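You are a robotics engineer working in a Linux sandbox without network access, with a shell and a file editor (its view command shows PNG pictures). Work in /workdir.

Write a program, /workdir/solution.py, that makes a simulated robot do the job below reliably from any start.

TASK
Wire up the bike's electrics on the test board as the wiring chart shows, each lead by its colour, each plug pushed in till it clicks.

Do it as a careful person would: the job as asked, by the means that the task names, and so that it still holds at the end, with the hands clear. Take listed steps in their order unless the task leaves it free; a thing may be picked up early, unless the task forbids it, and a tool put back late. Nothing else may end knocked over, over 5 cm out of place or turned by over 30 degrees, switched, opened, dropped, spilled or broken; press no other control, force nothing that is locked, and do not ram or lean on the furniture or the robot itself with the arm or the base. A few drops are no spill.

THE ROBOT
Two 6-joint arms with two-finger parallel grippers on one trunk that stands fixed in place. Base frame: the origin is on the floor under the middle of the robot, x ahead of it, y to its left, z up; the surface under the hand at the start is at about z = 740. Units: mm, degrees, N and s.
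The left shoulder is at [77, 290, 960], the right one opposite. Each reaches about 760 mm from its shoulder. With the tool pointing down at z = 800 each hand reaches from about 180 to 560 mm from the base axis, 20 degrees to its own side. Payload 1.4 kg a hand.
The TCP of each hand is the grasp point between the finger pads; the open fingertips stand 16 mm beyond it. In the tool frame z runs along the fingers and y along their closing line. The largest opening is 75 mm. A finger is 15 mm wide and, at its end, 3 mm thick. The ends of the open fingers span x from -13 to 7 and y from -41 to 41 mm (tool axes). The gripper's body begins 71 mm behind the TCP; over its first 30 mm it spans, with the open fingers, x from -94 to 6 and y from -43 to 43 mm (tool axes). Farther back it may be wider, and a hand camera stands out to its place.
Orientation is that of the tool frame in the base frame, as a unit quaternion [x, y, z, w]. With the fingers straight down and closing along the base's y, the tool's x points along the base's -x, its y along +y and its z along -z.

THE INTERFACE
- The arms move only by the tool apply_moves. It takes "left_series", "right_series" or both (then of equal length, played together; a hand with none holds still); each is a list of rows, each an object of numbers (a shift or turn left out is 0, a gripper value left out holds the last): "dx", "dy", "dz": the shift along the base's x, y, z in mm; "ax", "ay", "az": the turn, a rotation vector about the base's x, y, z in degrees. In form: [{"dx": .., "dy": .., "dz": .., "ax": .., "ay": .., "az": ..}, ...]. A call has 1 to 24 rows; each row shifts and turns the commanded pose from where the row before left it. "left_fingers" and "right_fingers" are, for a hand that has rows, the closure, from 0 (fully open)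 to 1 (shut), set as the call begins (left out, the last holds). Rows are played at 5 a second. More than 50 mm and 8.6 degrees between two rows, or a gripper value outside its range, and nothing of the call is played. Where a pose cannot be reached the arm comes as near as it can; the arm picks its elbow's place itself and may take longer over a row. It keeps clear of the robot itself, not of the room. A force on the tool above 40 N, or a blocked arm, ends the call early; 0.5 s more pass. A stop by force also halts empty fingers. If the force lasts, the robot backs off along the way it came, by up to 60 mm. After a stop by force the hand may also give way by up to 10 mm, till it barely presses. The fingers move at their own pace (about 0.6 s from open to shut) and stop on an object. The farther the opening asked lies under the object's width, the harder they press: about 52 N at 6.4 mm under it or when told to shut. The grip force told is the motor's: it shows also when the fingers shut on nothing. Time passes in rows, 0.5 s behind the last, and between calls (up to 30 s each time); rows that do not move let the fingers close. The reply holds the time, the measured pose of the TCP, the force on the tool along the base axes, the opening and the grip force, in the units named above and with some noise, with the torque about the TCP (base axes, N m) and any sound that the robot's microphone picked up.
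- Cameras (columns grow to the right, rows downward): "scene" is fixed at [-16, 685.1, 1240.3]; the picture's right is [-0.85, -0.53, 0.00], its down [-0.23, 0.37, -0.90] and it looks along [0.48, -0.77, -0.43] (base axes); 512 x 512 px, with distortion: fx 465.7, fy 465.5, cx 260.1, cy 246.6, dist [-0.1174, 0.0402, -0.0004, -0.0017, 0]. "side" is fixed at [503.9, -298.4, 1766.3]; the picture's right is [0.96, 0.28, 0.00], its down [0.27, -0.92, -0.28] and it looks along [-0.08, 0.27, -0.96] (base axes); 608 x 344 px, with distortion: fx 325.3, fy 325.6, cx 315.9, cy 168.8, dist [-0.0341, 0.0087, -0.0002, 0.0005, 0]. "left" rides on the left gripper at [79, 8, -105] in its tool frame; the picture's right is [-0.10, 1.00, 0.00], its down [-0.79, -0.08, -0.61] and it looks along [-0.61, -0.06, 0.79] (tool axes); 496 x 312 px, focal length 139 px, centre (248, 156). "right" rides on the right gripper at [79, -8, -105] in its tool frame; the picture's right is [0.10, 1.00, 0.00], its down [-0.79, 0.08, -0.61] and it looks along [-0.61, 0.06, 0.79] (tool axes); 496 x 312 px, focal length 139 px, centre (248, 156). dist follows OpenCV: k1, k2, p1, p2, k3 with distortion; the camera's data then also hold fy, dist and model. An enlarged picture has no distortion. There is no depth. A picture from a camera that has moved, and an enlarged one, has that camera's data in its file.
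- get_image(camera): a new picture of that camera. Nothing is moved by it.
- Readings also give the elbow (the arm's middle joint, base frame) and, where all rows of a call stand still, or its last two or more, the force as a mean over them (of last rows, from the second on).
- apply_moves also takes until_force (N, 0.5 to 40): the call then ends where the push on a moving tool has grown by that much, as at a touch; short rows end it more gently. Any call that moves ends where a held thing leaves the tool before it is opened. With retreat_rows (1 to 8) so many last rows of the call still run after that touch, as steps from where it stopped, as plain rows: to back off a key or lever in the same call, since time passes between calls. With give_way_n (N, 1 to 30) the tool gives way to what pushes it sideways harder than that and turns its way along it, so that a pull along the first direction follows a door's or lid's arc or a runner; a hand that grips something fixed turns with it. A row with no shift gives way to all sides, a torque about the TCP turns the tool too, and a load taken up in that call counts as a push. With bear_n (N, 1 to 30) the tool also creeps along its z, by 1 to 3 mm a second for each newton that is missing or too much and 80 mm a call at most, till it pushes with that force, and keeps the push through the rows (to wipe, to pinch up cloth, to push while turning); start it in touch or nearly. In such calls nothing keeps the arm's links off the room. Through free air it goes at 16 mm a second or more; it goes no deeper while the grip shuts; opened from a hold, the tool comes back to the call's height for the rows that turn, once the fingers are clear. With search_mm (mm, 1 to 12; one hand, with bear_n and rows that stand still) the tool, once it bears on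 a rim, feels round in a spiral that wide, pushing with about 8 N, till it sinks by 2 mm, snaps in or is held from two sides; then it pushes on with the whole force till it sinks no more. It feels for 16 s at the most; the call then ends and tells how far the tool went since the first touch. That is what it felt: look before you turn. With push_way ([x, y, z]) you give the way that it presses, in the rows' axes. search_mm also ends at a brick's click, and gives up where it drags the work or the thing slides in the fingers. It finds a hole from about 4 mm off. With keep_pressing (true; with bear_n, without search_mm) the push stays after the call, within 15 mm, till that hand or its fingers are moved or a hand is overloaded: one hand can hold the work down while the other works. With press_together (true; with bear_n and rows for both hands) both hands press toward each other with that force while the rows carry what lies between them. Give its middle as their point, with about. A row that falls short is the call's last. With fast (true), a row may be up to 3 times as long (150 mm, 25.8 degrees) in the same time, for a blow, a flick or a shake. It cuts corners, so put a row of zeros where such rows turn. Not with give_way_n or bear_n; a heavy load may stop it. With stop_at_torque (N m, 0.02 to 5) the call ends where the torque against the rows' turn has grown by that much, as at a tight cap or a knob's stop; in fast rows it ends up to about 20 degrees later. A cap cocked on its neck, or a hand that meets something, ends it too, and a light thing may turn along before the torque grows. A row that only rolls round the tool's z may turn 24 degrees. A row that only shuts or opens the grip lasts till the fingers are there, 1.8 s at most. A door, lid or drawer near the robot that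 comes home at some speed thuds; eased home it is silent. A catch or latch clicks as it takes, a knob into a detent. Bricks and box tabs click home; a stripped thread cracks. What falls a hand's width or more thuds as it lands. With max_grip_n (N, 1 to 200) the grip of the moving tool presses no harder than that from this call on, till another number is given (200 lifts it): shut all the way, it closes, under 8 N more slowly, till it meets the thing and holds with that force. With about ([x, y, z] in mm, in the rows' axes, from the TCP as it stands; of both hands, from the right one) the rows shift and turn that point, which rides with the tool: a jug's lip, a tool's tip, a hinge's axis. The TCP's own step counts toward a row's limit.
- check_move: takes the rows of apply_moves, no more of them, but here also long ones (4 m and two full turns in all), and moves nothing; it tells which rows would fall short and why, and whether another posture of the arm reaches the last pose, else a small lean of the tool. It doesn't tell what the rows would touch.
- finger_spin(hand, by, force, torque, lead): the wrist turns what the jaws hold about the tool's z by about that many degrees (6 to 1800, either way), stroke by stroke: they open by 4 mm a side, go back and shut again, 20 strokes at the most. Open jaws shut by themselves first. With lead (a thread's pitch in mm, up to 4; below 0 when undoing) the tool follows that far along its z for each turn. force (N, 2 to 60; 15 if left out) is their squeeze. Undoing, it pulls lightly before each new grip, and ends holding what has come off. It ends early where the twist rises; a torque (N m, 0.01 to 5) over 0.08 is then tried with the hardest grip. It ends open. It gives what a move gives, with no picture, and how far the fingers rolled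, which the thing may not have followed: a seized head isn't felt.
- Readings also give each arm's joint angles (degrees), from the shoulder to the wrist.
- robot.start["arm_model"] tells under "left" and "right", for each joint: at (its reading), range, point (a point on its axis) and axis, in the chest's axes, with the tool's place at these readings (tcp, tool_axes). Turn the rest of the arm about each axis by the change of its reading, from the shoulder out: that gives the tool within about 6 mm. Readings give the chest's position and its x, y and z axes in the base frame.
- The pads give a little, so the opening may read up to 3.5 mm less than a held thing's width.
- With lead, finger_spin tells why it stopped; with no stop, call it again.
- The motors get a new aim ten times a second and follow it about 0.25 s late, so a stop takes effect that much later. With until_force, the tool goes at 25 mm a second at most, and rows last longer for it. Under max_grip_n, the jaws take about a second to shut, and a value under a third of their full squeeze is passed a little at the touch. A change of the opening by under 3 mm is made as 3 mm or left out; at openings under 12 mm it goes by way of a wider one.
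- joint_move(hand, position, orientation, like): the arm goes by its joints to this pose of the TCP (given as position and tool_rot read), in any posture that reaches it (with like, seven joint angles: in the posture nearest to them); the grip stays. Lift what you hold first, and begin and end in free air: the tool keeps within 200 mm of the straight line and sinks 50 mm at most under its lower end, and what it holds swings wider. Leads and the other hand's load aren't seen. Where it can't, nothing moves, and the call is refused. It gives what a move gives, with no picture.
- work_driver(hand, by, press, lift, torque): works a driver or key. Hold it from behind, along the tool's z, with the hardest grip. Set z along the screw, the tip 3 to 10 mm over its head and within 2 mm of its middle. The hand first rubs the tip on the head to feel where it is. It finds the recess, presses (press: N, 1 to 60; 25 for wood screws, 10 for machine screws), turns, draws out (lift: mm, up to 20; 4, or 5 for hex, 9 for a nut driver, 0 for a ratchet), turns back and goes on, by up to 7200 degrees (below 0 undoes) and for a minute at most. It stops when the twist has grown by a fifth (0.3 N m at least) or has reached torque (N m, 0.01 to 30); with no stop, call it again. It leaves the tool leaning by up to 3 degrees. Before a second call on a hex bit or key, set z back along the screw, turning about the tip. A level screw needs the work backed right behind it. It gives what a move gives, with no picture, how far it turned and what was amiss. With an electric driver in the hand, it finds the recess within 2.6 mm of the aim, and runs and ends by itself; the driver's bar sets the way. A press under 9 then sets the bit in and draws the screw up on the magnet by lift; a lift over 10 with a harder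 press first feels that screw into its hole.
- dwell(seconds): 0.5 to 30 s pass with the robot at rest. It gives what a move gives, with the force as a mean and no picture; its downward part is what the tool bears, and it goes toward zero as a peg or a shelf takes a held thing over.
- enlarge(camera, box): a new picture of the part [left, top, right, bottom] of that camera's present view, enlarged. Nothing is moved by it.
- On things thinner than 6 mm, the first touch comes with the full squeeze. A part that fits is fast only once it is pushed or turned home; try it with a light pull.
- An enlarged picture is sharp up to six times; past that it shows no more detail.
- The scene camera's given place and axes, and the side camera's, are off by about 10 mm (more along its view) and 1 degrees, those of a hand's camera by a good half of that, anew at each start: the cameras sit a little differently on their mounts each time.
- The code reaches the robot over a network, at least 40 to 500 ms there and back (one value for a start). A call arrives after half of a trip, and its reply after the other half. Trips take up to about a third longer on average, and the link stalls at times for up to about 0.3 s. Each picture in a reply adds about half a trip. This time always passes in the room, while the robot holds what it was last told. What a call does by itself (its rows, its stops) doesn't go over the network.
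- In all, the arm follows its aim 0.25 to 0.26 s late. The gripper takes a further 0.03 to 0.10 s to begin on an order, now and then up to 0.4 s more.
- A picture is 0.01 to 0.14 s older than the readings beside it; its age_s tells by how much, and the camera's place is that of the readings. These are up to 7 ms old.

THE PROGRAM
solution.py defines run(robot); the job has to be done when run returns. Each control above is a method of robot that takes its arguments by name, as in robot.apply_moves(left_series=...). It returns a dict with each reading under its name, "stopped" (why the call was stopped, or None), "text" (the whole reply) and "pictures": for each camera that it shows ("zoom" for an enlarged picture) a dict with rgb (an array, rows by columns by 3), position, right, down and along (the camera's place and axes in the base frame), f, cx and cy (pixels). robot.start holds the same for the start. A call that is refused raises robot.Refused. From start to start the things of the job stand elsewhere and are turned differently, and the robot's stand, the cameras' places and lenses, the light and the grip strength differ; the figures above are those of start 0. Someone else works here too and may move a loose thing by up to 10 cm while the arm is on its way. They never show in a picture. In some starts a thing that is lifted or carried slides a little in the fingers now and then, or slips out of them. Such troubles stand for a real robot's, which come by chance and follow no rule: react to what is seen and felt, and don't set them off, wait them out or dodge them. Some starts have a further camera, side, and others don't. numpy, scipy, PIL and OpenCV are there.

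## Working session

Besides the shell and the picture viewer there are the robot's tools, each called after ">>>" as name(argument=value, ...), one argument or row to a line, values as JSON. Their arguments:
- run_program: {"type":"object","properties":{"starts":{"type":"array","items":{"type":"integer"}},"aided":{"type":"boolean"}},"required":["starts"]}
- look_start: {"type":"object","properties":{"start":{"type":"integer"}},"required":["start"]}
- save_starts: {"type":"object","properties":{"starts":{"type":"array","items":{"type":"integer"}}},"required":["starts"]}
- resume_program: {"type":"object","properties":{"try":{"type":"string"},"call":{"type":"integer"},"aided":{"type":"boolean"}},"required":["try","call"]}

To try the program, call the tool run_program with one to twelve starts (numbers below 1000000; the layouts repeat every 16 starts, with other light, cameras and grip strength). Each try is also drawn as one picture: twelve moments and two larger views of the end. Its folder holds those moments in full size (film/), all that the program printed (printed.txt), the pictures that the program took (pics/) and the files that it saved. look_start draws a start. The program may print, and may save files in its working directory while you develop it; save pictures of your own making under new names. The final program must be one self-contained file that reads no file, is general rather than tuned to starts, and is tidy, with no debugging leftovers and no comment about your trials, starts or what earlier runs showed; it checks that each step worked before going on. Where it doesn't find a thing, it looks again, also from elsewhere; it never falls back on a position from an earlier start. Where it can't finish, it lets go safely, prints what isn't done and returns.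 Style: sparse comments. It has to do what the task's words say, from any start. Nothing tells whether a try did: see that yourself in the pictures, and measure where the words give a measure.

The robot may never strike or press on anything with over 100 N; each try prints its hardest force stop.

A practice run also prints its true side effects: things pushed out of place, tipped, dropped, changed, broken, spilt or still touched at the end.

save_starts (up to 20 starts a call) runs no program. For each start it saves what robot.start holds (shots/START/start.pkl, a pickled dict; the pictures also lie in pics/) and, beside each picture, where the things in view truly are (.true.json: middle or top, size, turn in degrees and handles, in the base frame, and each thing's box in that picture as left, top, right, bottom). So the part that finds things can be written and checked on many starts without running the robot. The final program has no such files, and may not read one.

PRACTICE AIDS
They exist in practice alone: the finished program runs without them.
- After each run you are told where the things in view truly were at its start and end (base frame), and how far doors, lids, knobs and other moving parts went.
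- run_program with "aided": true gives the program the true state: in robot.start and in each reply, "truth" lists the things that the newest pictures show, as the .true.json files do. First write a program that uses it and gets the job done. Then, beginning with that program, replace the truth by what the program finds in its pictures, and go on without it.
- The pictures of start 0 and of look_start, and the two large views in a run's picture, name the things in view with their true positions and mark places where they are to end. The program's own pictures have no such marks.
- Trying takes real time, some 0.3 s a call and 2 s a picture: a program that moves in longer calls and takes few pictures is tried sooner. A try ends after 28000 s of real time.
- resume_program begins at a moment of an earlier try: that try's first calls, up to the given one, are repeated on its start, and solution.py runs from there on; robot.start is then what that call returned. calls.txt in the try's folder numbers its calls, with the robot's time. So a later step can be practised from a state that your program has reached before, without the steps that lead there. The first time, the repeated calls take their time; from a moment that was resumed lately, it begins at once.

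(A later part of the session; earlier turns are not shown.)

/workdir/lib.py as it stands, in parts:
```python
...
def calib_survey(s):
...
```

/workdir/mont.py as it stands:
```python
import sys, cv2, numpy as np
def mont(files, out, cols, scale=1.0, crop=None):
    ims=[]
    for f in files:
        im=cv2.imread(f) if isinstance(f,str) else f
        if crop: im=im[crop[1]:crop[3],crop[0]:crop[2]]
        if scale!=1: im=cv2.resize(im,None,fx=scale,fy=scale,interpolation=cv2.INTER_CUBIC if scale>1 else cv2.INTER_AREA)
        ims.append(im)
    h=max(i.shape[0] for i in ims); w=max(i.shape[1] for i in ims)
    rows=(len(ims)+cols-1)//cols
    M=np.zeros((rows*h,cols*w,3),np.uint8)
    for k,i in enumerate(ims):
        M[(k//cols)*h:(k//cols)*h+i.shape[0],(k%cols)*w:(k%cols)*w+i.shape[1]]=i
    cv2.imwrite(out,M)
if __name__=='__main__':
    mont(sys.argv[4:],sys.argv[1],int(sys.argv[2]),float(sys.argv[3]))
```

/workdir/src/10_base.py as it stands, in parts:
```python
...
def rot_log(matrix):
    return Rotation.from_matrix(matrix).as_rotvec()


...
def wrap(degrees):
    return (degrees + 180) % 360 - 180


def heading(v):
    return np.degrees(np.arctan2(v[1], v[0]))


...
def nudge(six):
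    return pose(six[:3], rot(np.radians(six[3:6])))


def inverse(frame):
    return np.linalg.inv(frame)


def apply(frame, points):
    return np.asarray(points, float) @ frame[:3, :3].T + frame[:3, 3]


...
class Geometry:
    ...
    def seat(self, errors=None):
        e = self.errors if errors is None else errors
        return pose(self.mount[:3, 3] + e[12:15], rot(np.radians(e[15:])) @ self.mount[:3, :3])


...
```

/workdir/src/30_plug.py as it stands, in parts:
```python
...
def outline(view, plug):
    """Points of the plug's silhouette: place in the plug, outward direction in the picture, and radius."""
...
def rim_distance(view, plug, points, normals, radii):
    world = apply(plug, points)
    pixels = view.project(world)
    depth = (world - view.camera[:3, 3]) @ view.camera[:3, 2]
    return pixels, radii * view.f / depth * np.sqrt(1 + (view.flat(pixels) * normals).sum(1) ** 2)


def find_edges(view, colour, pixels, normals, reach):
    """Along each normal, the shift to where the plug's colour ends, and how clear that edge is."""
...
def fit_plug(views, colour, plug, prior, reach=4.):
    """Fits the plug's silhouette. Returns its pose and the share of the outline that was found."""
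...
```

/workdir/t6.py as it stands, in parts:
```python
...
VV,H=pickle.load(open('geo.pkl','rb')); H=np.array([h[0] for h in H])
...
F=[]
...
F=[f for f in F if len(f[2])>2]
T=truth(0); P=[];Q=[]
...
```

View /workdir/v/a.png

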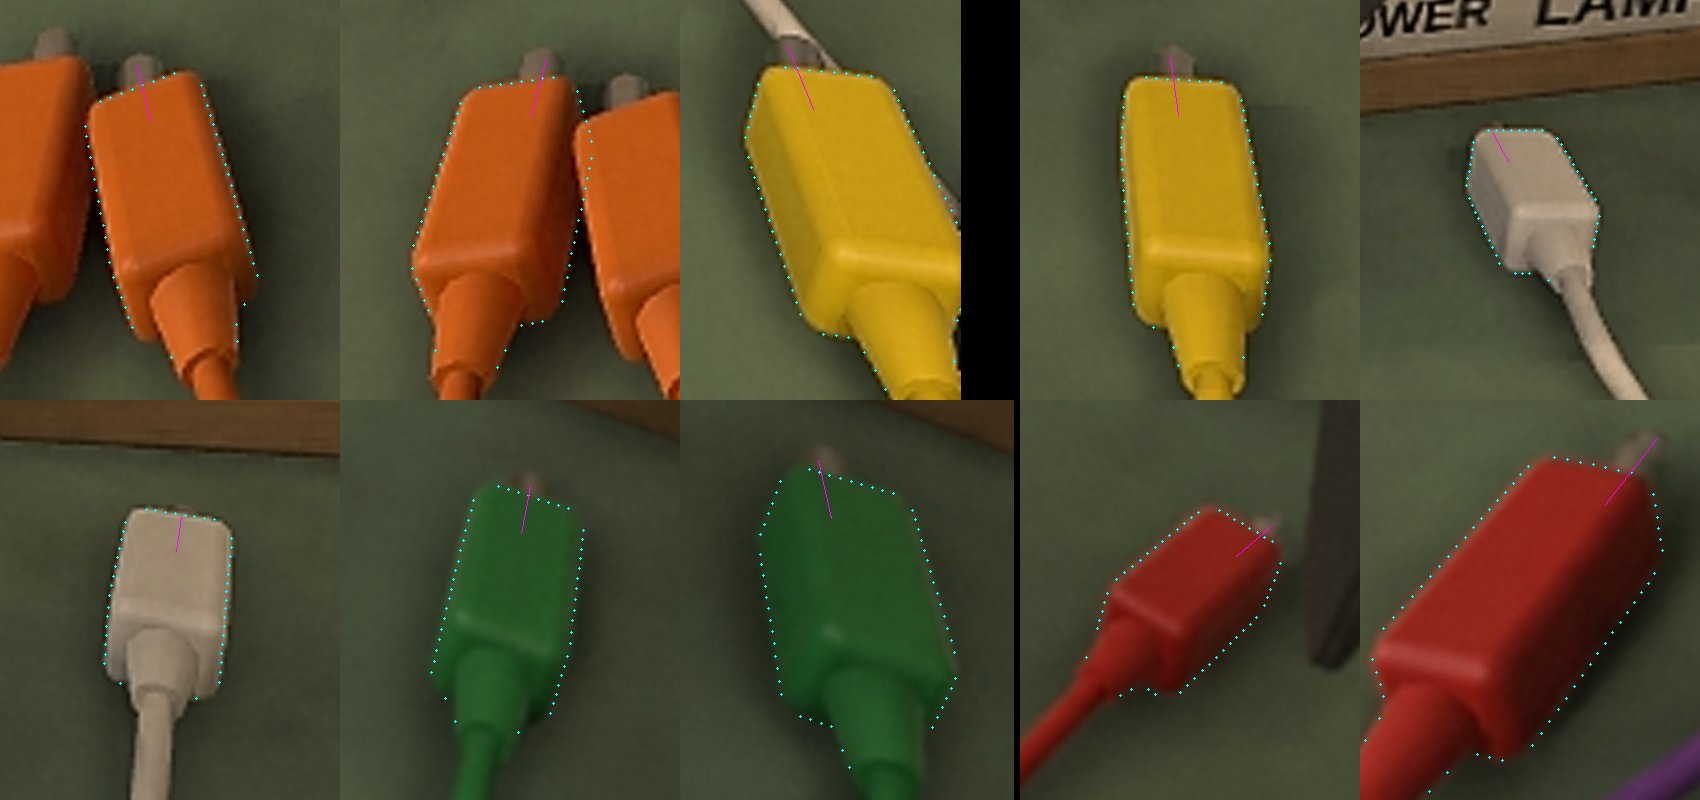

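```bash
cd /workdir
sed -i '/^for name,idx,vals/,$d' t6.py; cat >> t6.py <<'E'
for it in range(4):
    obs=[]
    for f in F:
        f[1],q=fit_plug(f[2],f[0],f[1],lambda p:np.zeros(0),reach=1.5)
        for v in f[2]:
            pts,n,rr=outline(v,f[1]); px,off=rim_distance(v,f[1],pts,n,rr); sh,cl=find_edges(v,f[0],px+n*off[:,None],n,3)
            k=cl>.5; obs.append((F.index(f) if 0 else [i for i,g in enumerate(F) if g is f][0],v,pts[k],n[k],rr[k],((px*n).sum(1)+off+sh)[k]))
    def res(x):
        out=[]
        for i,v,pts,n,rr,e in obs:
            b=(rr==lib.ROUNDING); p=pts.copy(); r=rr.copy()
            p[b]*=(np.r_[x[0],x[1],x[1]]-x[2])/(BODY-lib.ROUNDING); r[b]=x[2]; r[~b]=x[3]+x[4]*(p[~b,0]+18)
            px,off=rim_distance(v,F[i][1]@nudge(x[5+6*i:]),p,n,r); out.append(((px*n).sum(1)+off-e))
        return np.concatenate(out)
    r=least_squares(res,np.r_[BODY[:2],lib.ROUNDING,3.4,.15,np.zeros(6*len(F))],loss='cauchy',f_scale=.4,max_nfev=8); x=r.x; print(x[:5],np.median(np.abs(r.fun)))
    BODY[:]=x[0],x[1],x[1]; lib.ROUNDING=x[2]; SLEEVE[:,1]=x[3]+x[4]*(SLEEVE[:,0]+18)
print(np.array([np.degrees(f[1][2,0]) for f in F]))
# true frame from plugs
A=[];B=[]
for c,p,vs in F:
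    for k,yaw in T.items():
        if k[0]==c and abs(wrap(heading(p[:3,0])-yaw))<3 and np.linalg.norm(p[:2,3]+[11,6]-k[1:3])<8: A.append(p[:3,3]); B.append([*k[1:3],746.3])
A+=[h for h in H]; 
def g(x): 
    X=apply(nudge(x),np.array(A))*(1+x[6]/100); n=len(B); return np.r_[(X[:n]-B).ravel(),(X[n:,2]-X[n:,2].mean())*3,(X[n:,0]-X[n:,0].mean())*3]
r=least_squares(g,np.zeros(7)); print(len(B),r.x,r.fun.std()); print(apply(nudge(r.x),H[[0,-1]])*(1+r.x[6]/100))
for v in V:
    C=nudge(r.x)@v.camera; C[:3,3]*=1+r.x[6]/100; v.true=C
pickle.dump([(v.h,v.read,v.q,v.true,v.geometry) for v in V],open('truecam.pkl','wb'))
W0,V0,_=calib_survey(0)
for v in V:
    g=[g for g in W0.geometries if g.hand==v.h][0]; T_=v.true@inverse(g.seat())
    print(v.h,v.read[:3,3],np.degrees(v.q).round(),T_[:3,3]-v.read[:3,3],np.degrees(rot_log(v.read[:3,:3].T@T_[:3,:3])))
E
python3 t6.py | tail -34
```

```text
[ -0.92  -0.2  747.05] [ 0.08 -0.05 -0.05  0.    0.07 -0.11  0.07  0.08 -0.07 -0.1  -0.03 -0.05 -0.08  0.25]
hole over plug axis [31.76 31.44 31.44 31.3  31.41 31.41 31.4  31.32 31.31 31.48 31.5  30.96 30.8 ]
[12.82  6.45  2.44  3.33  0.15] 0.1844883477817234
[12.86  6.45  2.47  3.32  0.15] 0.17515119115188327
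[12.87  6.45  2.47  3.32  0.15] 0.17475833364734888
[12.87  6.45  2.47  3.32  0.15] 0.1754133796058852
[-0.76 -0.89 -0.87 -0.84 -1.22 -1.03 -1.32 -1.62 -1.41 -2.55 -1.45 -1.36 -0.14 -0.32]
10 [24.96  2.55  0.58  0.17 -0.92  0.92 -0.18] 0.5421583348211335
[[ 491.27  327.11  777.63]
 [ 492.17 -339.11  777.17]]
left [331.3 250.3 863. ] [ 11.  -2. 134.  28.  94.  10.] [-0.1   1.77 -1.4 ] [-0.66  0.54  0.51]
left [388.11 300.38 811.18] [ -2.  13. 132.  11.  83. -15.] [-0.82 -0.72 -1.64] [-0.02  0.87  0.4 ]
left [399.04 231.09 800.32] [ 12.  18. 129.   8.  95.  11.] [-0.39  1.93 -1.68] [-0.65  0.6   0.57]
left [398.42 150.86 801.43] [ 29.  22. 123.  13. 112.  44.] [ 0.33  3.58 -1.66] [-1.17 -0.29  0.95]
left [399.56  71.25 799.98] [ 37.  30. 110.  19. 105.  34.] [ 0.97  4.79 -2.39] [-1.43  0.04  0.79]
left [398.54   0.43 799.92] [ 44.  39.  95.  28. 107.  41.] [ 1.85  5.4  -3.24] [-1.52 -0.17  0.9 ]
left [398.8  -58.04 810.65] [ 49.  42.  88.  23. 104.  27.] [ 2.43  5.89 -4.64] [-1.65  0.76  0.84]
left [330.81  -0.67 858.67] [47. 33. 88. 51. 98. 46.] [ 0.98  4.29 -3.49] [-1.74 -0.39  0.92]
left [300.2  100.03 800.29] [ 40.  16. 131.  14.  94.  10.] [ 0.93  4.59 -1.79] [-1.1   0.77  0.73]
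left [299.86 249.01 799.25] [ 10.  10. 138.  24.  96.  39.] [-0.19  1.08 -0.69] [-0.98 -0.21  0.71]
left [380.09 151.32 899.39] [22. 29. 87. 64. 90. 23.] [ 1.59  2.78 -0.71] [-1.23  0.27  0.38]
left [380.66 151.42 899.31] [ 31.  -0. 130.  15. 109.  25.] [ 0.43  3.63 -2.85] [-1.03  0.38  0.96]
right [ 332.4 -279.3  861.6] [  4.  -2. 135.  27.  91.   4.] [-1.4  -2.22 -4.63] [ 0.44  3.3  -3.62]
right [ 389.93 -329.16  811.68] [ -7.  14. 131.  11.  81. -20.] [-1.54  3.58 -6.53] [-0.68  2.69 -3.05]
right [ 400.1  -259.92  799.54] [  7.  18. 130.   7.  93.   7.] [-1.85 -2.55 -4.96] [ 0.62  3.39 -3.72]
right [ 400.91 -180.56  800.52] [ 24.  21. 126.  11. 110.  40.] [-1.22 -7.22 -4.89] [ 2.31  2.38 -4.88]
right [ 401.61 -101.8   802.23] [ 33.  27. 115.  16. 104.  31.] [  0.95 -10.34  -5.59] [ 2.27  2.45 -4.46]
right [400.17 -30.24 800.07] [ 41.  35. 101.  24. 106.  38.] [  2.6  -12.26  -5.52] [ 2.66  2.39 -4.7 ]
right [400.88  29.09 811.27] [ 47.  37.  96.  19. 104.  24.] [  5.5  -13.88  -7.98] [ 2.09  3.05 -4.57]
right [330.3  -30.63 857.78] [44. 29. 95. 49. 97. 43.] [  2.52 -10.79  -2.87] [ 3.01  2.14 -4.28]
right [ 299.84 -129.72  797.86] [ 36.  12. 137.  11.  92.   5.] [ 3.59 -9.75 -4.59] [ 0.97  3.34 -4.03]
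right [ 299.66 -280.62  798.53] [  3.   9. 140.  23.  96.  32.] [-1.58  0.09 -1.71] [ 1.63  2.89 -4.41]
right [ 379.96 -183.24  899.04] [18. 26. 91. 63. 90. 18.] [ 1.28 -5.47 -0.31] [ 1.38  2.91 -3.6 ]
right [ 380.26 -179.94  899.57] [ 26.  -4. 133.  14. 106.  21.] [ 0.85 -7.7  -9.3 ] [ 1.49  3.05 -4.57]
```

```bash
cd /workdir && ls && cat src/10_base.py
```

```text
errm.py
geo.pkl
geo.py
geo2.py
geo3.py
kin.py
lib.py
mont.py
pics
runs
sfm.py
shots
solution.py
src
start0
surv
t1.py
t2.py
t3.py
t4.py
t5.py
t6.py
truecam.pkl
v
"""Wires the test board: reads the chart, then plugs each lead into the two sockets of its colour."""
import itertools

import cv2
import numpy as np
from scipy import ndimage
from scipy.optimize import least_squares, linear_sum_assignment
from scipy.spatial.transform import Rotation

HANDS = ('left', 'right')
SIDE = {'left': 1, 'right': -1}
UP = np.array([0., 0., 1.])
WIDTH, HEIGHT = 496, 312

# The board: sockets along its front, from the lamp's end.
SOCKETS = np.array([0, 90.3, 157.8, 200.75, 243.75, 305, 348, 413.25, 456.25, 518.9, 561.9, 624.4, 667.4, 742.3])
SOCKET_HEIGHT = 33.
HOLE_RADIUS = 3.25
# The fingertip corner that the hand camera sees outermost: x, y beyond the pad, z (tool frame).
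TIP = np.array([4., 1.5, 15.])


def unit(v):
    return v / np.linalg.norm(v, axis=-1, keepdims=True)


def rot(vector):
    return Rotation.from_rotvec(vector).as_matrix()


def rot_log(matrix):
    return Rotation.from_matrix(matrix).as_rotvec()


def turn(axis, degrees):
    return rot(np.eye(3)['xyz'.index(axis)] * np.radians(degrees))


def wrap(degrees):
    return (degrees + 180) % 360 - 180


def heading(v):
    return np.degrees(np.arctan2(v[1], v[0]))


def way(degrees):
    return np.array([np.cos(np.radians(degrees)), np.sin(np.radians(degrees)), 0.])


def pose(position, axes):
    out = np.zeros(np.shape(axes)[:-2] + (4, 4))
    out[..., :3, :3], out[..., :3, 3], out[..., 3, 3] = axes, position, 1
    return out


def nudge(six):
    return pose(six[:3], rot(np.radians(six[3:6])))


def inverse(frame):
    return np.linalg.inv(frame)


def apply(frame, points):
    return np.asarray(points, float) @ frame[:3, :3].T + frame[:3, 3]


def tool(position, yaw, tilt, lean=0.):
    """Tool pose with the fingers tilted from straight down toward the heading yaw, and leaned to its left."""
    return pose(position, turn('z', yaw) @ turn('x', lean) @ turn('y', -tilt) @ np.diag([-1., 1., -1.]))


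def sample(image, points):
    flat = np.asarray(points, np.float32).reshape(-1, 2) - np.float32(.5)
    count = len(flat)
    grid = np.zeros(((count // 512 + 1) * 512, 2), np.float32)
    grid[:count] = flat
    out = cv2.remap(image, grid.reshape(-1, 512, 2), None, cv2.INTER_LINEAR, borderMode=cv2.BORDER_REPLICATE)
    return out.reshape((-1,) + image.shape[2:])[:count].reshape(np.shape(points)[:-1] + image.shape[2:])


def inside(points, margin=0):
    return ((points > margin) & (points < [WIDTH - margin, HEIGHT - margin])).all(-1)


class Chain:
    """Kinematics of one arm."""
    JOINTS = [0, 1, 3, 4, 5, 6]

    def __init__(self, start, hand):
        model, origin = start['arm_model'][hand], np.array(start['chest position'])
        self.at = np.radians(model['at'])[self.JOINTS]
        self.range = np.radians(model['range'])[self.JOINTS]
        self.point = np.array(model['point'])[self.JOINTS] + origin
        self.axis = unit(np.array(model['axis'])[self.JOINTS])
        self.cross = np.array([np.cross(np.eye(3), a) for a in self.axis])
        self.home = pose(model['tcp'] + origin, Rotation.from_matrix(np.transpose(model['tool_axes'])).as_matrix())

    def links(self, q):
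        angle = (np.asarray(q) - self.at)[..., None, None]
        axes = np.eye(3) + np.sin(angle) * self.cross + (1 - np.cos(angle)) * (self.cross @ self.cross)
        frames = pose(self.point - (axes @ self.point[..., None])[..., 0], axes)
        for j in range(1, 6):
            frames[..., j, :, :] = frames[..., j - 1, :, :] @ frames[..., j, :, :]
        return frames

    def forward(self, q):
        return self.links(q)[..., 5, :, :] @ self.home

    def joints(self, q):
        frames = self.links(q)
        return (np.einsum('jab,jb->ja', frames[:, :3, :3], self.point) + frames[:, :3, 3],
                np.einsum('jab,jb->ja', frames[:, :3, :3], self.axis), frames[5] @ self.home)

    def solve(self, target, q=None):
        """Joint angles for a pose, and by how much they miss it."""
        q = np.radians([20., 25, 100, 50, 90, 0]) if q is None else q
        weight = np.array([1, 1, 1, 200, 200, 200.])
        for _ in range(40):
            points, axes, now = self.joints(q)
            error = np.r_[target[:3, 3] - now[:3, 3], rot_log(target[:3, :3] @ now[:3, :3].T)] * weight
            if np.linalg.norm(error) < .2:
                break
            jac = np.r_[np.cross(axes, now[:3, 3] - points).T, axes.T] * weight[:, None]
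            step = jac.T @ np.linalg.solve(jac @ jac.T + 100 * np.eye(6), error)
            q = np.clip(q + step * min(1, .4 / np.abs(step).max()), *self.range.T)
        return q, np.linalg.norm(error)


class Geometry:
    """What one arm's readings mean: joint offsets, a tool offset and the camera's seat."""
    SPREAD = np.array([1., 1, 1, 2.5, 2.5, 2.5] + [1.5, 1.5, 1.5, .5, .5, .5] + [7, 7, 9, .6, .6, .6])

    def __init__(self, start, hand):
        self.hand, self.chain = hand, Chain(start, hand)
        self.errors = np.zeros(18)
        self.mount = None

    def true_tool(self, read, q, errors=None):
        e = self.errors if errors is None else errors
        return self.chain.forward(q + np.radians(e[:6])) @ inverse(self.chain.forward(q)) @ read @ nudge(e[6:12])

    def seat(self, errors=None):
        e = self.errors if errors is None else errors
        return pose(self.mount[:3, 3] + e[12:15], rot(np.radians(e[15:])) @ self.mount[:3, :3])


class View:
    """A hand camera's picture with the arm's state."""

    def __init__(self, picture, geometry, reading):
        hand = geometry.hand
        self.geometry, self.rgb = geometry, np.asarray(picture['rgb'])
        self.f, self.centre = picture['f'], np.array([picture['cx'], picture['cy']])
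        self.q = np.radians(reading[hand + '_joint angles'])[Chain.JOINTS]
        self.opening = reading[hand + '_grip_width']
        axes = Rotation.from_matrix(np.c_[picture['right'], picture['down'], picture['along']]).as_matrix()
        given = pose(picture['position'], axes)
        if geometry.mount is None:
            geometry.mount = inverse(read_pose(reading, hand)) @ given
        self.read = given @ inverse(geometry.mount)
        self.holes, self.tips, self.shades = {}, None, None
        self.update()

    def update(self):
        self.tool = self.geometry.true_tool(self.read, self.q)
        self.camera = self.tool @ self.geometry.seat()

    def project(self, points):
        local = (np.asarray(points) - self.camera[:3, 3]) @ self.camera[:3, :3]
        return local[..., :2] / np.maximum(local[..., 2:], 1.) * self.f + self.centre

    def scale(self, point):
        return self.f / max((point - self.camera[:3, 3]) @ self.camera[:3, 2], 1.)

    def flat(self, pixels):
        return (np.asarray(pixels, float) - self.centre) / self.f

    def rays(self, pixels):
        xy = self.flat(pixels)
        return np.concatenate([xy, np.ones_like(xy[..., :1])], -1) @ self.camera[:3, :3].T

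    def on_level(self, pixels, z):
        rays = self.rays(pixels)
        return self.camera[:3, 3] + rays * (z - self.camera[2, 3]) / np.minimum(rays[..., 2:], -1e-3)

    def grey(self):
        return cv2.cvtColor(self.rgb, cv2.COLOR_RGB2GRAY).astype(np.float32)


def read_pose(reading, hand):
    return pose(reading[hand + '_position'], Rotation.from_quat(reading[hand + '_tool_rot']).as_matrix())
```

```bash
cd /workdir && cat src/20_board.py src/30_plug.py
```

```text
def find_holes(view, radii):
    """Dark round spots on an evenly bright ground, as pixel positions."""
    grey = cv2.GaussianBlur(view.grey(), (0, 0), .7)
    best = np.zeros_like(grey)
    size, level = np.zeros_like(grey), np.zeros_like(grey)
    for radius in radii:
        smooth = cv2.GaussianBlur(grey, (0, 0), radius * .3)
        ring = []
        for angle in np.arange(16) * np.pi / 8:
            shift = np.float32([[1, 0, (1.7 * radius + 2) * np.cos(angle)], [0, 1, (1.4 * radius + 1.5) * np.sin(angle)]])
            ring.append(cv2.warpAffine(smooth, shift, (WIDTH, HEIGHT)))
        low, high = np.min(ring, 0), np.max(ring, 0)
        core = cv2.GaussianBlur(grey, (0, 0), radius * .45)
        score = (low - core - .7 * (high - low)) / (high + 15)
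        better = score > best
        best[better], size[better], level[better] = score[better], radius, np.mean(ring, 0)[better]
    found = []
    for v, u in zip(*np.nonzero((best > .12) & (best == cv2.dilate(best, np.ones((9, 9)))))):
        reach = 1.5 * size[v, u] + 1.5
        offsets = np.stack(np.meshgrid(*[np.linspace(-reach, reach, 21)] * 2), -1)
        offsets = offsets[np.linalg.norm(offsets, axis=-1) <= reach]
        centre = np.array([u + .5, v + .5])
        for _ in range(3):
            depth = level[v, u] - sample(grey, centre + offsets)
            weight = np.clip(depth / depth.max() - .3, 0, .4)
            centre = centre + weight @ offsets / weight.sum()
        found.append(centre)
    return np.reshape(found, (-1, 2))


def find_tips(view):
    """Both fingertips against a bright ground, or None."""
    grey = cv2.GaussianBlur(view.grey(), (0, 0), .8)
    scale = view.scale(view.tool[:3, 3])
    tips = []
    for sign in (-1, 1):
        body = view.project(apply(view.tool, [-12, sign * (view.opening / 2 + 8), -12]))
        expected = view.project(apply(view.tool, tip_point(sign, view.opening)))
        near = np.linalg.norm(pixel_grid() - expected, axis=-1) < 24 * scale
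        dark, bright = np.percentile(grey[near], [4, 60])
        if bright < 1.5 * dark + 10:
            return None
        mask = (grey < dark + .4 * (bright - dark)).astype(np.uint8)
        thick = cv2.morphologyEx(mask, cv2.MORPH_OPEN, disc(.9 * scale))
        labels, count = ndimage.label(thick)
        lower = np.linalg.norm(pixel_grid() - body, axis=-1) < 22 * scale
        if not count or not (labels[lower] > 0).any():
            return None
        finger = labels == np.bincount(labels[lower & (labels > 0)]).argmax()
        points = pixel_grid()[finger & near]
        if len(points) < 20:
            return None
        outward = unit(expected - body)
        reach = points @ outward
        tips.append(points[reach > reach.max() - 1.5 * scale].mean(0))
    return np.array(tips)


def tip_point(sign, opening):
    return np.array([TIP[0], sign * (opening / 2 + TIP[1]), TIP[2]])


def pixel_grid():
    return np.stack(np.meshgrid(np.arange(WIDTH) + .5, np.arange(HEIGHT) + .5), -1)


def disc(radius):
    return cv2.getStructuringElement(cv2.MORPH_ELLIPSE, (2 * int(round(radius)) + 1,) * 2)


def match_row(views):
    """Tells which spot is which socket, in pictures taken from one place. True if that is certain."""
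    spots = [(view, pixel) for view in views for pixel in find_holes(view, (2.2, 3, 4.2))]
    spots = [(view, pixel) for view, pixel in spots if 330 < view.on_level(pixel, 773)[0] < 800]
    if len(spots) < 9:
        return False
    flat = np.array([view.flat(pixel) for view, pixel in spots])
    lines = [(flat[i], unit(flat[j] - flat[i])) for i, j in itertools.permutations(range(len(flat)), 2)
             if flat[i, 0] - flat[j, 0] > .4]
    if not lines:
        return False
    offside = [np.abs((flat - origin) @ [along[1], -along[0]]) for origin, along in lines]
    line = int(np.argmax([np.maximum(.005 - d, 0).sum() for d in offside]))
    members = np.nonzero(offside[line] < .005)[0]
    place = (flat[members] - lines[line][0]) @ lines[line][1]
    distinct = np.sort(place)
    distinct = distinct[np.r_[True, np.diff(distinct) > .01]]
    if len(distinct) < 9:
        return False
    triples = SOCKETS[list(itertools.combinations(range(len(SOCKETS)), 3))] / 500
    best = (0, None)
    for picks in itertools.product((0, 1, 2), (len(distinct) // 2 - 1, len(distinct) // 2), (-3, -2, -1)):
        t = np.broadcast_to(distinct[list(picks)], triples.shape)
        a, b, c = np.linalg.solve(np.stack([triples, np.ones_like(t), -triples * t], -1), t[..., None])[..., 0].T
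        expected = (a[:, None] * SOCKETS / 500 + b[:, None]) / (c[:, None] * SOCKETS / 500 + 1)
        score = np.maximum(1 - (np.abs(expected[..., None] - distinct).min(-1) / .007) ** 2, 0).sum(1) * (np.abs(c) < .4)
        if score.max() > best[0]:
            best = score.max(), expected[score.argmax()]
    if best[0] < 9.5:
        return False
    for index, t in zip(members, place):
        socket = int(np.abs(best[1] - t).argmin())
        if abs(best[1][socket] - t) < .007:
            spots[index][0].holes[socket] = spots[index][1]
    return True


class World:
    """The board's pose and both arms' errors, fitted to all sightings of sockets and fingertips."""

    def __init__(self, geometries):
        self.geometries, self.views = geometries, []
        self.board = None

    @property
    def table(self):
        return self.board[2] - SOCKET_HEIGHT

    @property
    def facing(self):
        return self.board[3]

    def sockets(self, board=None):
        board = self.board if board is None else board
        return board[:3] + np.outer(SOCKETS - SOCKETS[-1] / 2, way(board[3] - 90))

    def frame(self):
        """Origin on the bench under the middle of the board's front; x into the board."""
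        return pose([*self.board[:2], self.table], turn('z', self.facing))

    def sight(self, view, tolerance=12.):
        """Adds the sockets that a picture shows, given the fit so far."""
        sockets = self.sockets()
        expected = view.project(sockets)
        visible = np.nonzero(inside(expected, -30))[0]
        if not len(visible):
            return
        scales = np.array([view.scale(sockets[i]) for i in visible])
        spots = find_holes(view, HOLE_RADIUS * np.geomspace(.8 * scales.min(), scales.max(), 3))
        if not len(spots):
            return
        gaps = (spots[None] - expected[visible, None]) / scales[:, None, None]
        shifts = gaps[np.linalg.norm(gaps, axis=-1) < tolerance]
        if not len(shifts):
            return
        fits = [np.linalg.norm(gaps - shift, axis=-1) for shift in shifts]
        limit = 1.5 + .15 * tolerance
        miss = fits[int(np.argmax([np.maximum(limit - m.min(1), 0).sum() - .05 * np.linalg.norm(s) for m, s in zip(fits, shifts)]))]
        view.holes = {int(i): spots[m.argmin()] for i, m in zip(visible, miss) if m.min() < limit}
        self.views.append(view)

    def fit(self):
        if self.board is None:
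            seen = [(SOCKETS[i] - SOCKETS[-1] / 2, v.on_level(p, 773)) for v in self.views for i, p in v.holes.items()]
            along, middle = np.polyfit([s for s, _ in seen], [p for _, p in seen], 1)
            self.board = np.r_[middle, heading(along) + 90]
        groups = [[v for v in self.views if v.geometry is g and (v.holes or v.tips is not None)] for g in self.geometries]
        data = []
        for views in groups:
            rows = [(n, i, *v.flat(p), v.f, len(v.holes)) for n, v in enumerate(views) for i, p in v.holes.items()]
            tips = [(*tip_point(s, v.opening), *v.flat(p)) for v in views if v.tips is not None for s, p in zip((-1, 1), v.tips)]
            data.append((np.reshape([v.read for v in views], (-1, 4, 4)), np.reshape([v.q for v in views], (-1, 6)),
                         np.reshape(rows, (-1, 6)), np.reshape(tips, (-1, 5))))

        def misses(x):
            sockets, out = self.sockets(x[:4]), []
            for geometry, errors, (read, q, rows, tips) in zip(self.geometries, x[4:].reshape(2, -1), data):
                if not len(read):
                    continue
                seat, owner = geometry.seat(errors), rows[:, 0].astype(int)
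                cameras = (geometry.true_tool(read, q, errors) @ seat)[owner]
                local = np.einsum('na,nab->nb', sockets[rows[:, 1].astype(int)] - cameras[:, :3, 3], cameras[:, :3, :3])
                miss = local[:, :2] / local[:, 2:] - rows[:, 2:4]
                # Play in the joints shifts all of a picture's spots together.
                shared = np.stack([np.bincount(owner, m, len(read))[owner] for m in miss.T], 1) / rows[:, 5:]
                out += [(miss - shared) / (.3 / rows[:, 4:5] + .0008), shared / (.003 * np.sqrt(rows[:, 5:]))]
                local = apply(inverse(seat), tips[:, :3])
                out.append((local[:, :2] / local[:, 2:] - tips[:, 3:]) / .002)
            out = np.concatenate([o.ravel() for o in out])
            out = out / (1 + (out / 3) ** 2) ** .25
            return np.r_[out, x[4:] / np.tile(Geometry.SPREAD, 2), (x[2] - SOCKET_HEIGHT - 740) / 2]

        result = least_squares(misses, np.r_[self.board, *[g.errors for g in self.geometries]], method='lm', ftol=1e-4)
        self.board, self.misses = result.x[:4], result.fun
        for geometry, errors in zip(self.geometries, result.x[4:].reshape(2, -1)):
            geometry.errors = errors
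        for view in self.views:
            view.update()


# Hue and saturation of the leads once the socket blocks are taken as white.
COLOURS = {'red': (2, .76), 'orange': (24, .83), 'yellow': (50, .81), 'green': (134, .62),
           'blue': (222, .71), 'purple': (271, .57), 'white': (0, 0)}
# A plug: x along its pin, origin in the middle of its body.
BODY = np.array([12.5, 6.5, 6.5])
ROUNDING = 1.7
PIN = 10.
SLEEVE = np.array([[-16., 3.7], [-18, 3.4], [-20, 3.1]])
CORNERS = np.array(list(itertools.product((-1, 1), repeat=3)))


def ramp(value, low, high):
    return np.clip((value - low) / (high - low), 0, 1)


def shades(view):
    """For each lead's colour, how surely each pixel shows it."""
    if view.shades is None:
        balanced = cv2.GaussianBlur((view.rgb / view.geometry.white).astype(np.float32), (0, 0), .6)
        hue, saturation, value = cv2.split(cv2.cvtColor(balanced, cv2.COLOR_RGB2HSV))
        view.shades = {}
        for name, (own_hue, own_saturation) in COLOURS.items():
            if name == 'white':
                greenness = balanced[..., 1] / (balanced[..., ::2].mean(-1) + 1e-3)
                mat = (greenness > 1.1) & (saturation < .3)
                level = np.median(value[mat]) if mat.mean() > .05 else .5
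                shade = ramp(-saturation, -.24, -.14) * ramp(-greenness, -1.12, -1.05) * ramp(value / level, .95, 1.3)
            else:
                width = 11 if own_hue < 60 else 22
                floor = .7 if name in ('orange', 'yellow') else .55
                shade = (ramp(-np.abs(wrap(hue - own_hue)), -1.3 * width, -.8 * width) * ramp(value, .07, .13)
                         * ramp(saturation / own_saturation, floor - .13, floor + .13))
            view.shades[name] = shade.astype(np.float32)
    return view.shades


def outline(view, plug):
    """Points of the plug's silhouette: place in the plug, outward direction in the picture, and radius."""
    core = CORNERS * (BODY - ROUNDING)
    corners = view.project(apply(plug, core))
    hull = cv2.convexHull(corners.astype(np.float32), returnPoints=False)[:, 0]
    scale = view.scale(plug[:3, 3])
    points, normals, radii = [], [], []
    for a, b in zip(hull, np.roll(hull, -1)):
        edge = corners[b] - corners[a]
        normal = unit(np.array([edge[1], -edge[0]]) + 1e-9)
        normal *= np.sign(normal @ (corners[a] - corners.mean(0)))
        count = int(np.linalg.norm(edge) / scale / 1.3) + 1
        for t in (np.arange(count) + .5) / count:
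            points.append(core[a] + t * (core[b] - core[a]))
            normals.append(normal)
            radii.append(ROUNDING)
    points, normals, radii = np.array(points), np.array(normals), np.array(radii)
    root, end = view.project(apply(plug, [[-BODY[0], 0, 0], [-BODY[0] - 25, 0, 0]]))
    rim = view.project(apply(plug, points)) + normals * ROUNDING * scale
    along = unit(end - root + 1e-9)
    across = np.array([along[1], -along[0]])
    free = (np.abs((rim - root) @ across) > 4.6 * scale) | ((rim - root) @ along < -4.6 * scale)
    points, normals, radii = list(points[free]), list(normals[free]), list(radii[free])
    for (x, radius), sign in itertools.product(SLEEVE, (-1, 1)):
        pixel = view.project(apply(plug, [x, 0, 0])) + sign * across * radius * scale
        if cv2.pointPolygonTest(corners[hull].astype(np.float32), tuple(map(float, pixel)), True) < -2.5 * scale:
            points.append([x, 0, 0])
            normals.append(sign * across)
            radii.append(radius)
    return np.array(points), np.array(normals), np.array(radii)


def rim_distance(view, plug, points, normals, radii):
    world = apply(plug, points)
    pixels = view.project(world)
    depth = (world - view.camera[:3, 3]) @ view.camera[:3, 2]
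    return pixels, radii * view.f / depth * np.sqrt(1 + (view.flat(pixels) * normals).sum(1) ** 2)


def find_edges(view, colour, pixels, normals, reach):
    """Along each normal, the shift to where the plug's colour ends, and how clear that edge is."""
    steps = np.arange(-np.ceil(reach) - 3, np.ceil(reach) + 3.1, .5)
    lines = pixels[:, None] + steps[:, None] * normals[:, None]
    lines = lines + np.array([-1, 0, 1])[:, None, None, None] * (normals[:, ::-1] * [1, -1])[:, None]
    rgb = sample(view.rgb.astype(np.float32), lines).mean(0) / view.geometry.white
    shade = sample(shades(view)[colour], lines).mean(0)
    slope = ndimage.gaussian_filter1d(rgb, 1.6, axis=1, order=1)
    slope = np.linalg.norm(slope - .6 * slope.mean(-1, keepdims=True), axis=-1)
    within, beyond = np.roll(shade, 5, 1), np.roll(shade, -6, 1)
    trust = within * (1.15 - beyond if colour == 'white' else 1 - beyond)
    score = np.sqrt(slope) * trust * np.exp(-.5 * (steps / (1.2 * reach)) ** 2) * (np.abs(steps) <= reach)
    rows = np.arange(len(pixels))
    peak = (slope >= np.roll(slope, 1, 1)) & (slope > np.roll(slope, -1, 1))
    best = np.clip((score * peak).argmax(1), 1, len(steps) - 2)
    a, b, c = (slope[rows, best + k] for k in (-1, 0, 1))
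    shift = steps[best] + .5 * np.clip((a - c) / (2 * (a - 2 * b + c) - 1e-9), -1, 1)
    return shift, np.minimum((score * peak)[rows, best] / .08, 1) * inside(pixels, 4)


def fit_plug(views, colour, plug, prior, reach=4.):
    """Fits the plug's silhouette. Returns its pose and the share of the outline that was found."""
    for span in (reach, reach, .6 * reach, 1.5, 1., 1.):
        seen = []
        for view in views:
            points, normals, radii = outline(view, plug)
            pixels, offset = rim_distance(view, plug, points, normals, radii)
            scale = view.scale(plug[:3, 3])
            shift, clear = find_edges(view, colour, pixels + normals * offset[:, None], normals, max(span * scale, 2))
            seen.append((view, points, normals, radii, (pixels * normals).sum(1) + offset + shift, clear, .6 + .15 * scale))

        def misses(candidate):
            out = []
            for view, points, normals, radii, edge, _, noise in seen:
                pixels, offset = rim_distance(view, candidate, points, normals, radii)
                out.append(((pixels * normals).sum(1) + offset - edge) / noise)
            return np.concatenate(out + [prior(candidate)])

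        clear = np.concatenate([s[5] for s in seen])
        miss = misses(plug)
        jac = np.array([(misses(plug @ nudge(.05 * e)) - miss) / .05 for e in np.eye(6)]).T
        step, weight = np.zeros(6), np.ones(len(miss))
        for softness in (3, 2, 1, 1):
            weight[:len(clear)] = clear / (1 + ((miss + jac @ step)[:len(clear)] / (softness * max(span / 2, .7))) ** 2)
            step = -np.linalg.solve((jac.T * weight) @ jac + .003 * np.eye(6), (jac.T * weight) @ miss)
        plug = plug @ nudge(step)
    return plug, float(np.mean((clear > .4) & (np.abs(miss + jac @ step)[:len(clear)] < 1.2)))


def lying(table, slack=1.):
    def prior(plug):
        tilt = np.degrees(plug[2, :2])
        return np.array([plug[2, 3] - table - BODY[2] - .06 * abs(tilt[1]), tilt[0] / 4, tilt[1] / 10]) / slack
    return prior


def bench_map(view, world, height):
    """The picture's colours laid flat on the board's frame, a pixel to the millimetre."""
    pixels = view.project(apply(world.frame(), MAP_POINTS + [0, 0, height]))
    seen = inside(pixels, 2) & ~(sample(gripper_mask(view), pixels) > 0)
    return {name: sample(shade, pixels) * seen for name, shade in shades(view).items()}, seen


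def gripper_mask(view):
    mask = np.zeros((HEIGHT, WIDTH), np.uint8)
    for sign in (-1, 1):
        y = view.opening / 2
        finger = [[x, sign * (y + out), z] for x, out, z in
                  ((6, 0, 16), (6, 3, 16), (-8, 0, 16), (6, 30, -71), (6, 0, -71), (-94, 0, -71), (-94, 20, -71))]
        cv2.fillConvexPoly(mask, cv2.convexHull(view.project(apply(view.tool, finger)).astype(np.int32)), 1)
    return mask


MAP_ORIGIN = np.array([-440., -520.])
MAP_POINTS = np.stack(np.meshgrid(np.arange(440) + MAP_ORIGIN[0], np.arange(1040) + MAP_ORIGIN[1], [0.], indexing='ij'), -1)[:, :, 0]


def plug_template(angle):
    x, y = np.meshgrid(np.arange(-36, 37.), np.arange(-36, 37.), indexing='ij')
    c, s = way(angle)[:2]
    along, across = x * c + y * s, np.abs(y * c - x * s)
    parts = [((np.abs(along) < 11.5) & (across < 5.5), .7), ((along < -14) & (along > -24) & (across < 2.5), .2),
             ((along < -24) & (along > -34) & (across < 1.8), .1), ((along > 19) & (along < 28) & (across < 3), -.25),
             ((along < -21) & (along > -32) & (across > 6) & (across < 9), -.15),
             ((np.abs(along) < 12) & (across > 11) & (across < 14), -.2)]
    return sum(mask * weight / mask.sum() for mask, weight in parts).ravel()


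ANGLES = np.arange(-180, 180, 6.)
TEMPLATES = np.array([plug_template(a) for a in ANGLES], np.float32)


def spot_plugs(shade):
    """Places and headings in a bench map that look like a plug with its cord, best first."""
    thick = cv2.GaussianBlur(shade, (0, 0), 3.5)
    padded = np.pad(shade, 36)
    rows, columns = np.nonzero(thick[::2, ::2] > .66)
    if not 0 < len(rows) < 4000:
        return []
    places = np.c_[rows, columns] * 2
    scores = np.array([padded[i:i + 73, j:j + 73].ravel() for i, j in places]) @ TEMPLATES.T
    found = []
    for k in np.argsort(-scores.max(1)):
        if scores[k].max() > .55 and all(np.linalg.norm(places[k] + MAP_ORIGIN - f[0]) > 13 for f in found):
            found.append((places[k] + MAP_ORIGIN, ANGLES[scores[k].argmax()], scores[k].max()))
    return found


def find_plugs(view, world, colours):
    """Loose plugs in a picture: colour, pose and how well they fit."""
    maps, _ = bench_map(view, world, BODY[2])
    found = []
    for colour in colours:
        for place, angle, score in spot_plugs(maps[colour] * (MAP_POINTS[..., 0] < -6))[:5]:
            plug = world.frame() @ pose([*place, BODY[2]], turn('z', angle))
            plug, share = fit_plug([view], colour, plug, lying(world.table))
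            if share > .4 and all(c != colour or np.linalg.norm(p[:3, 3] - plug[:3, 3]) > 10 for c, p, _ in found):
                found.append((colour, plug, share * score))
    return found
```

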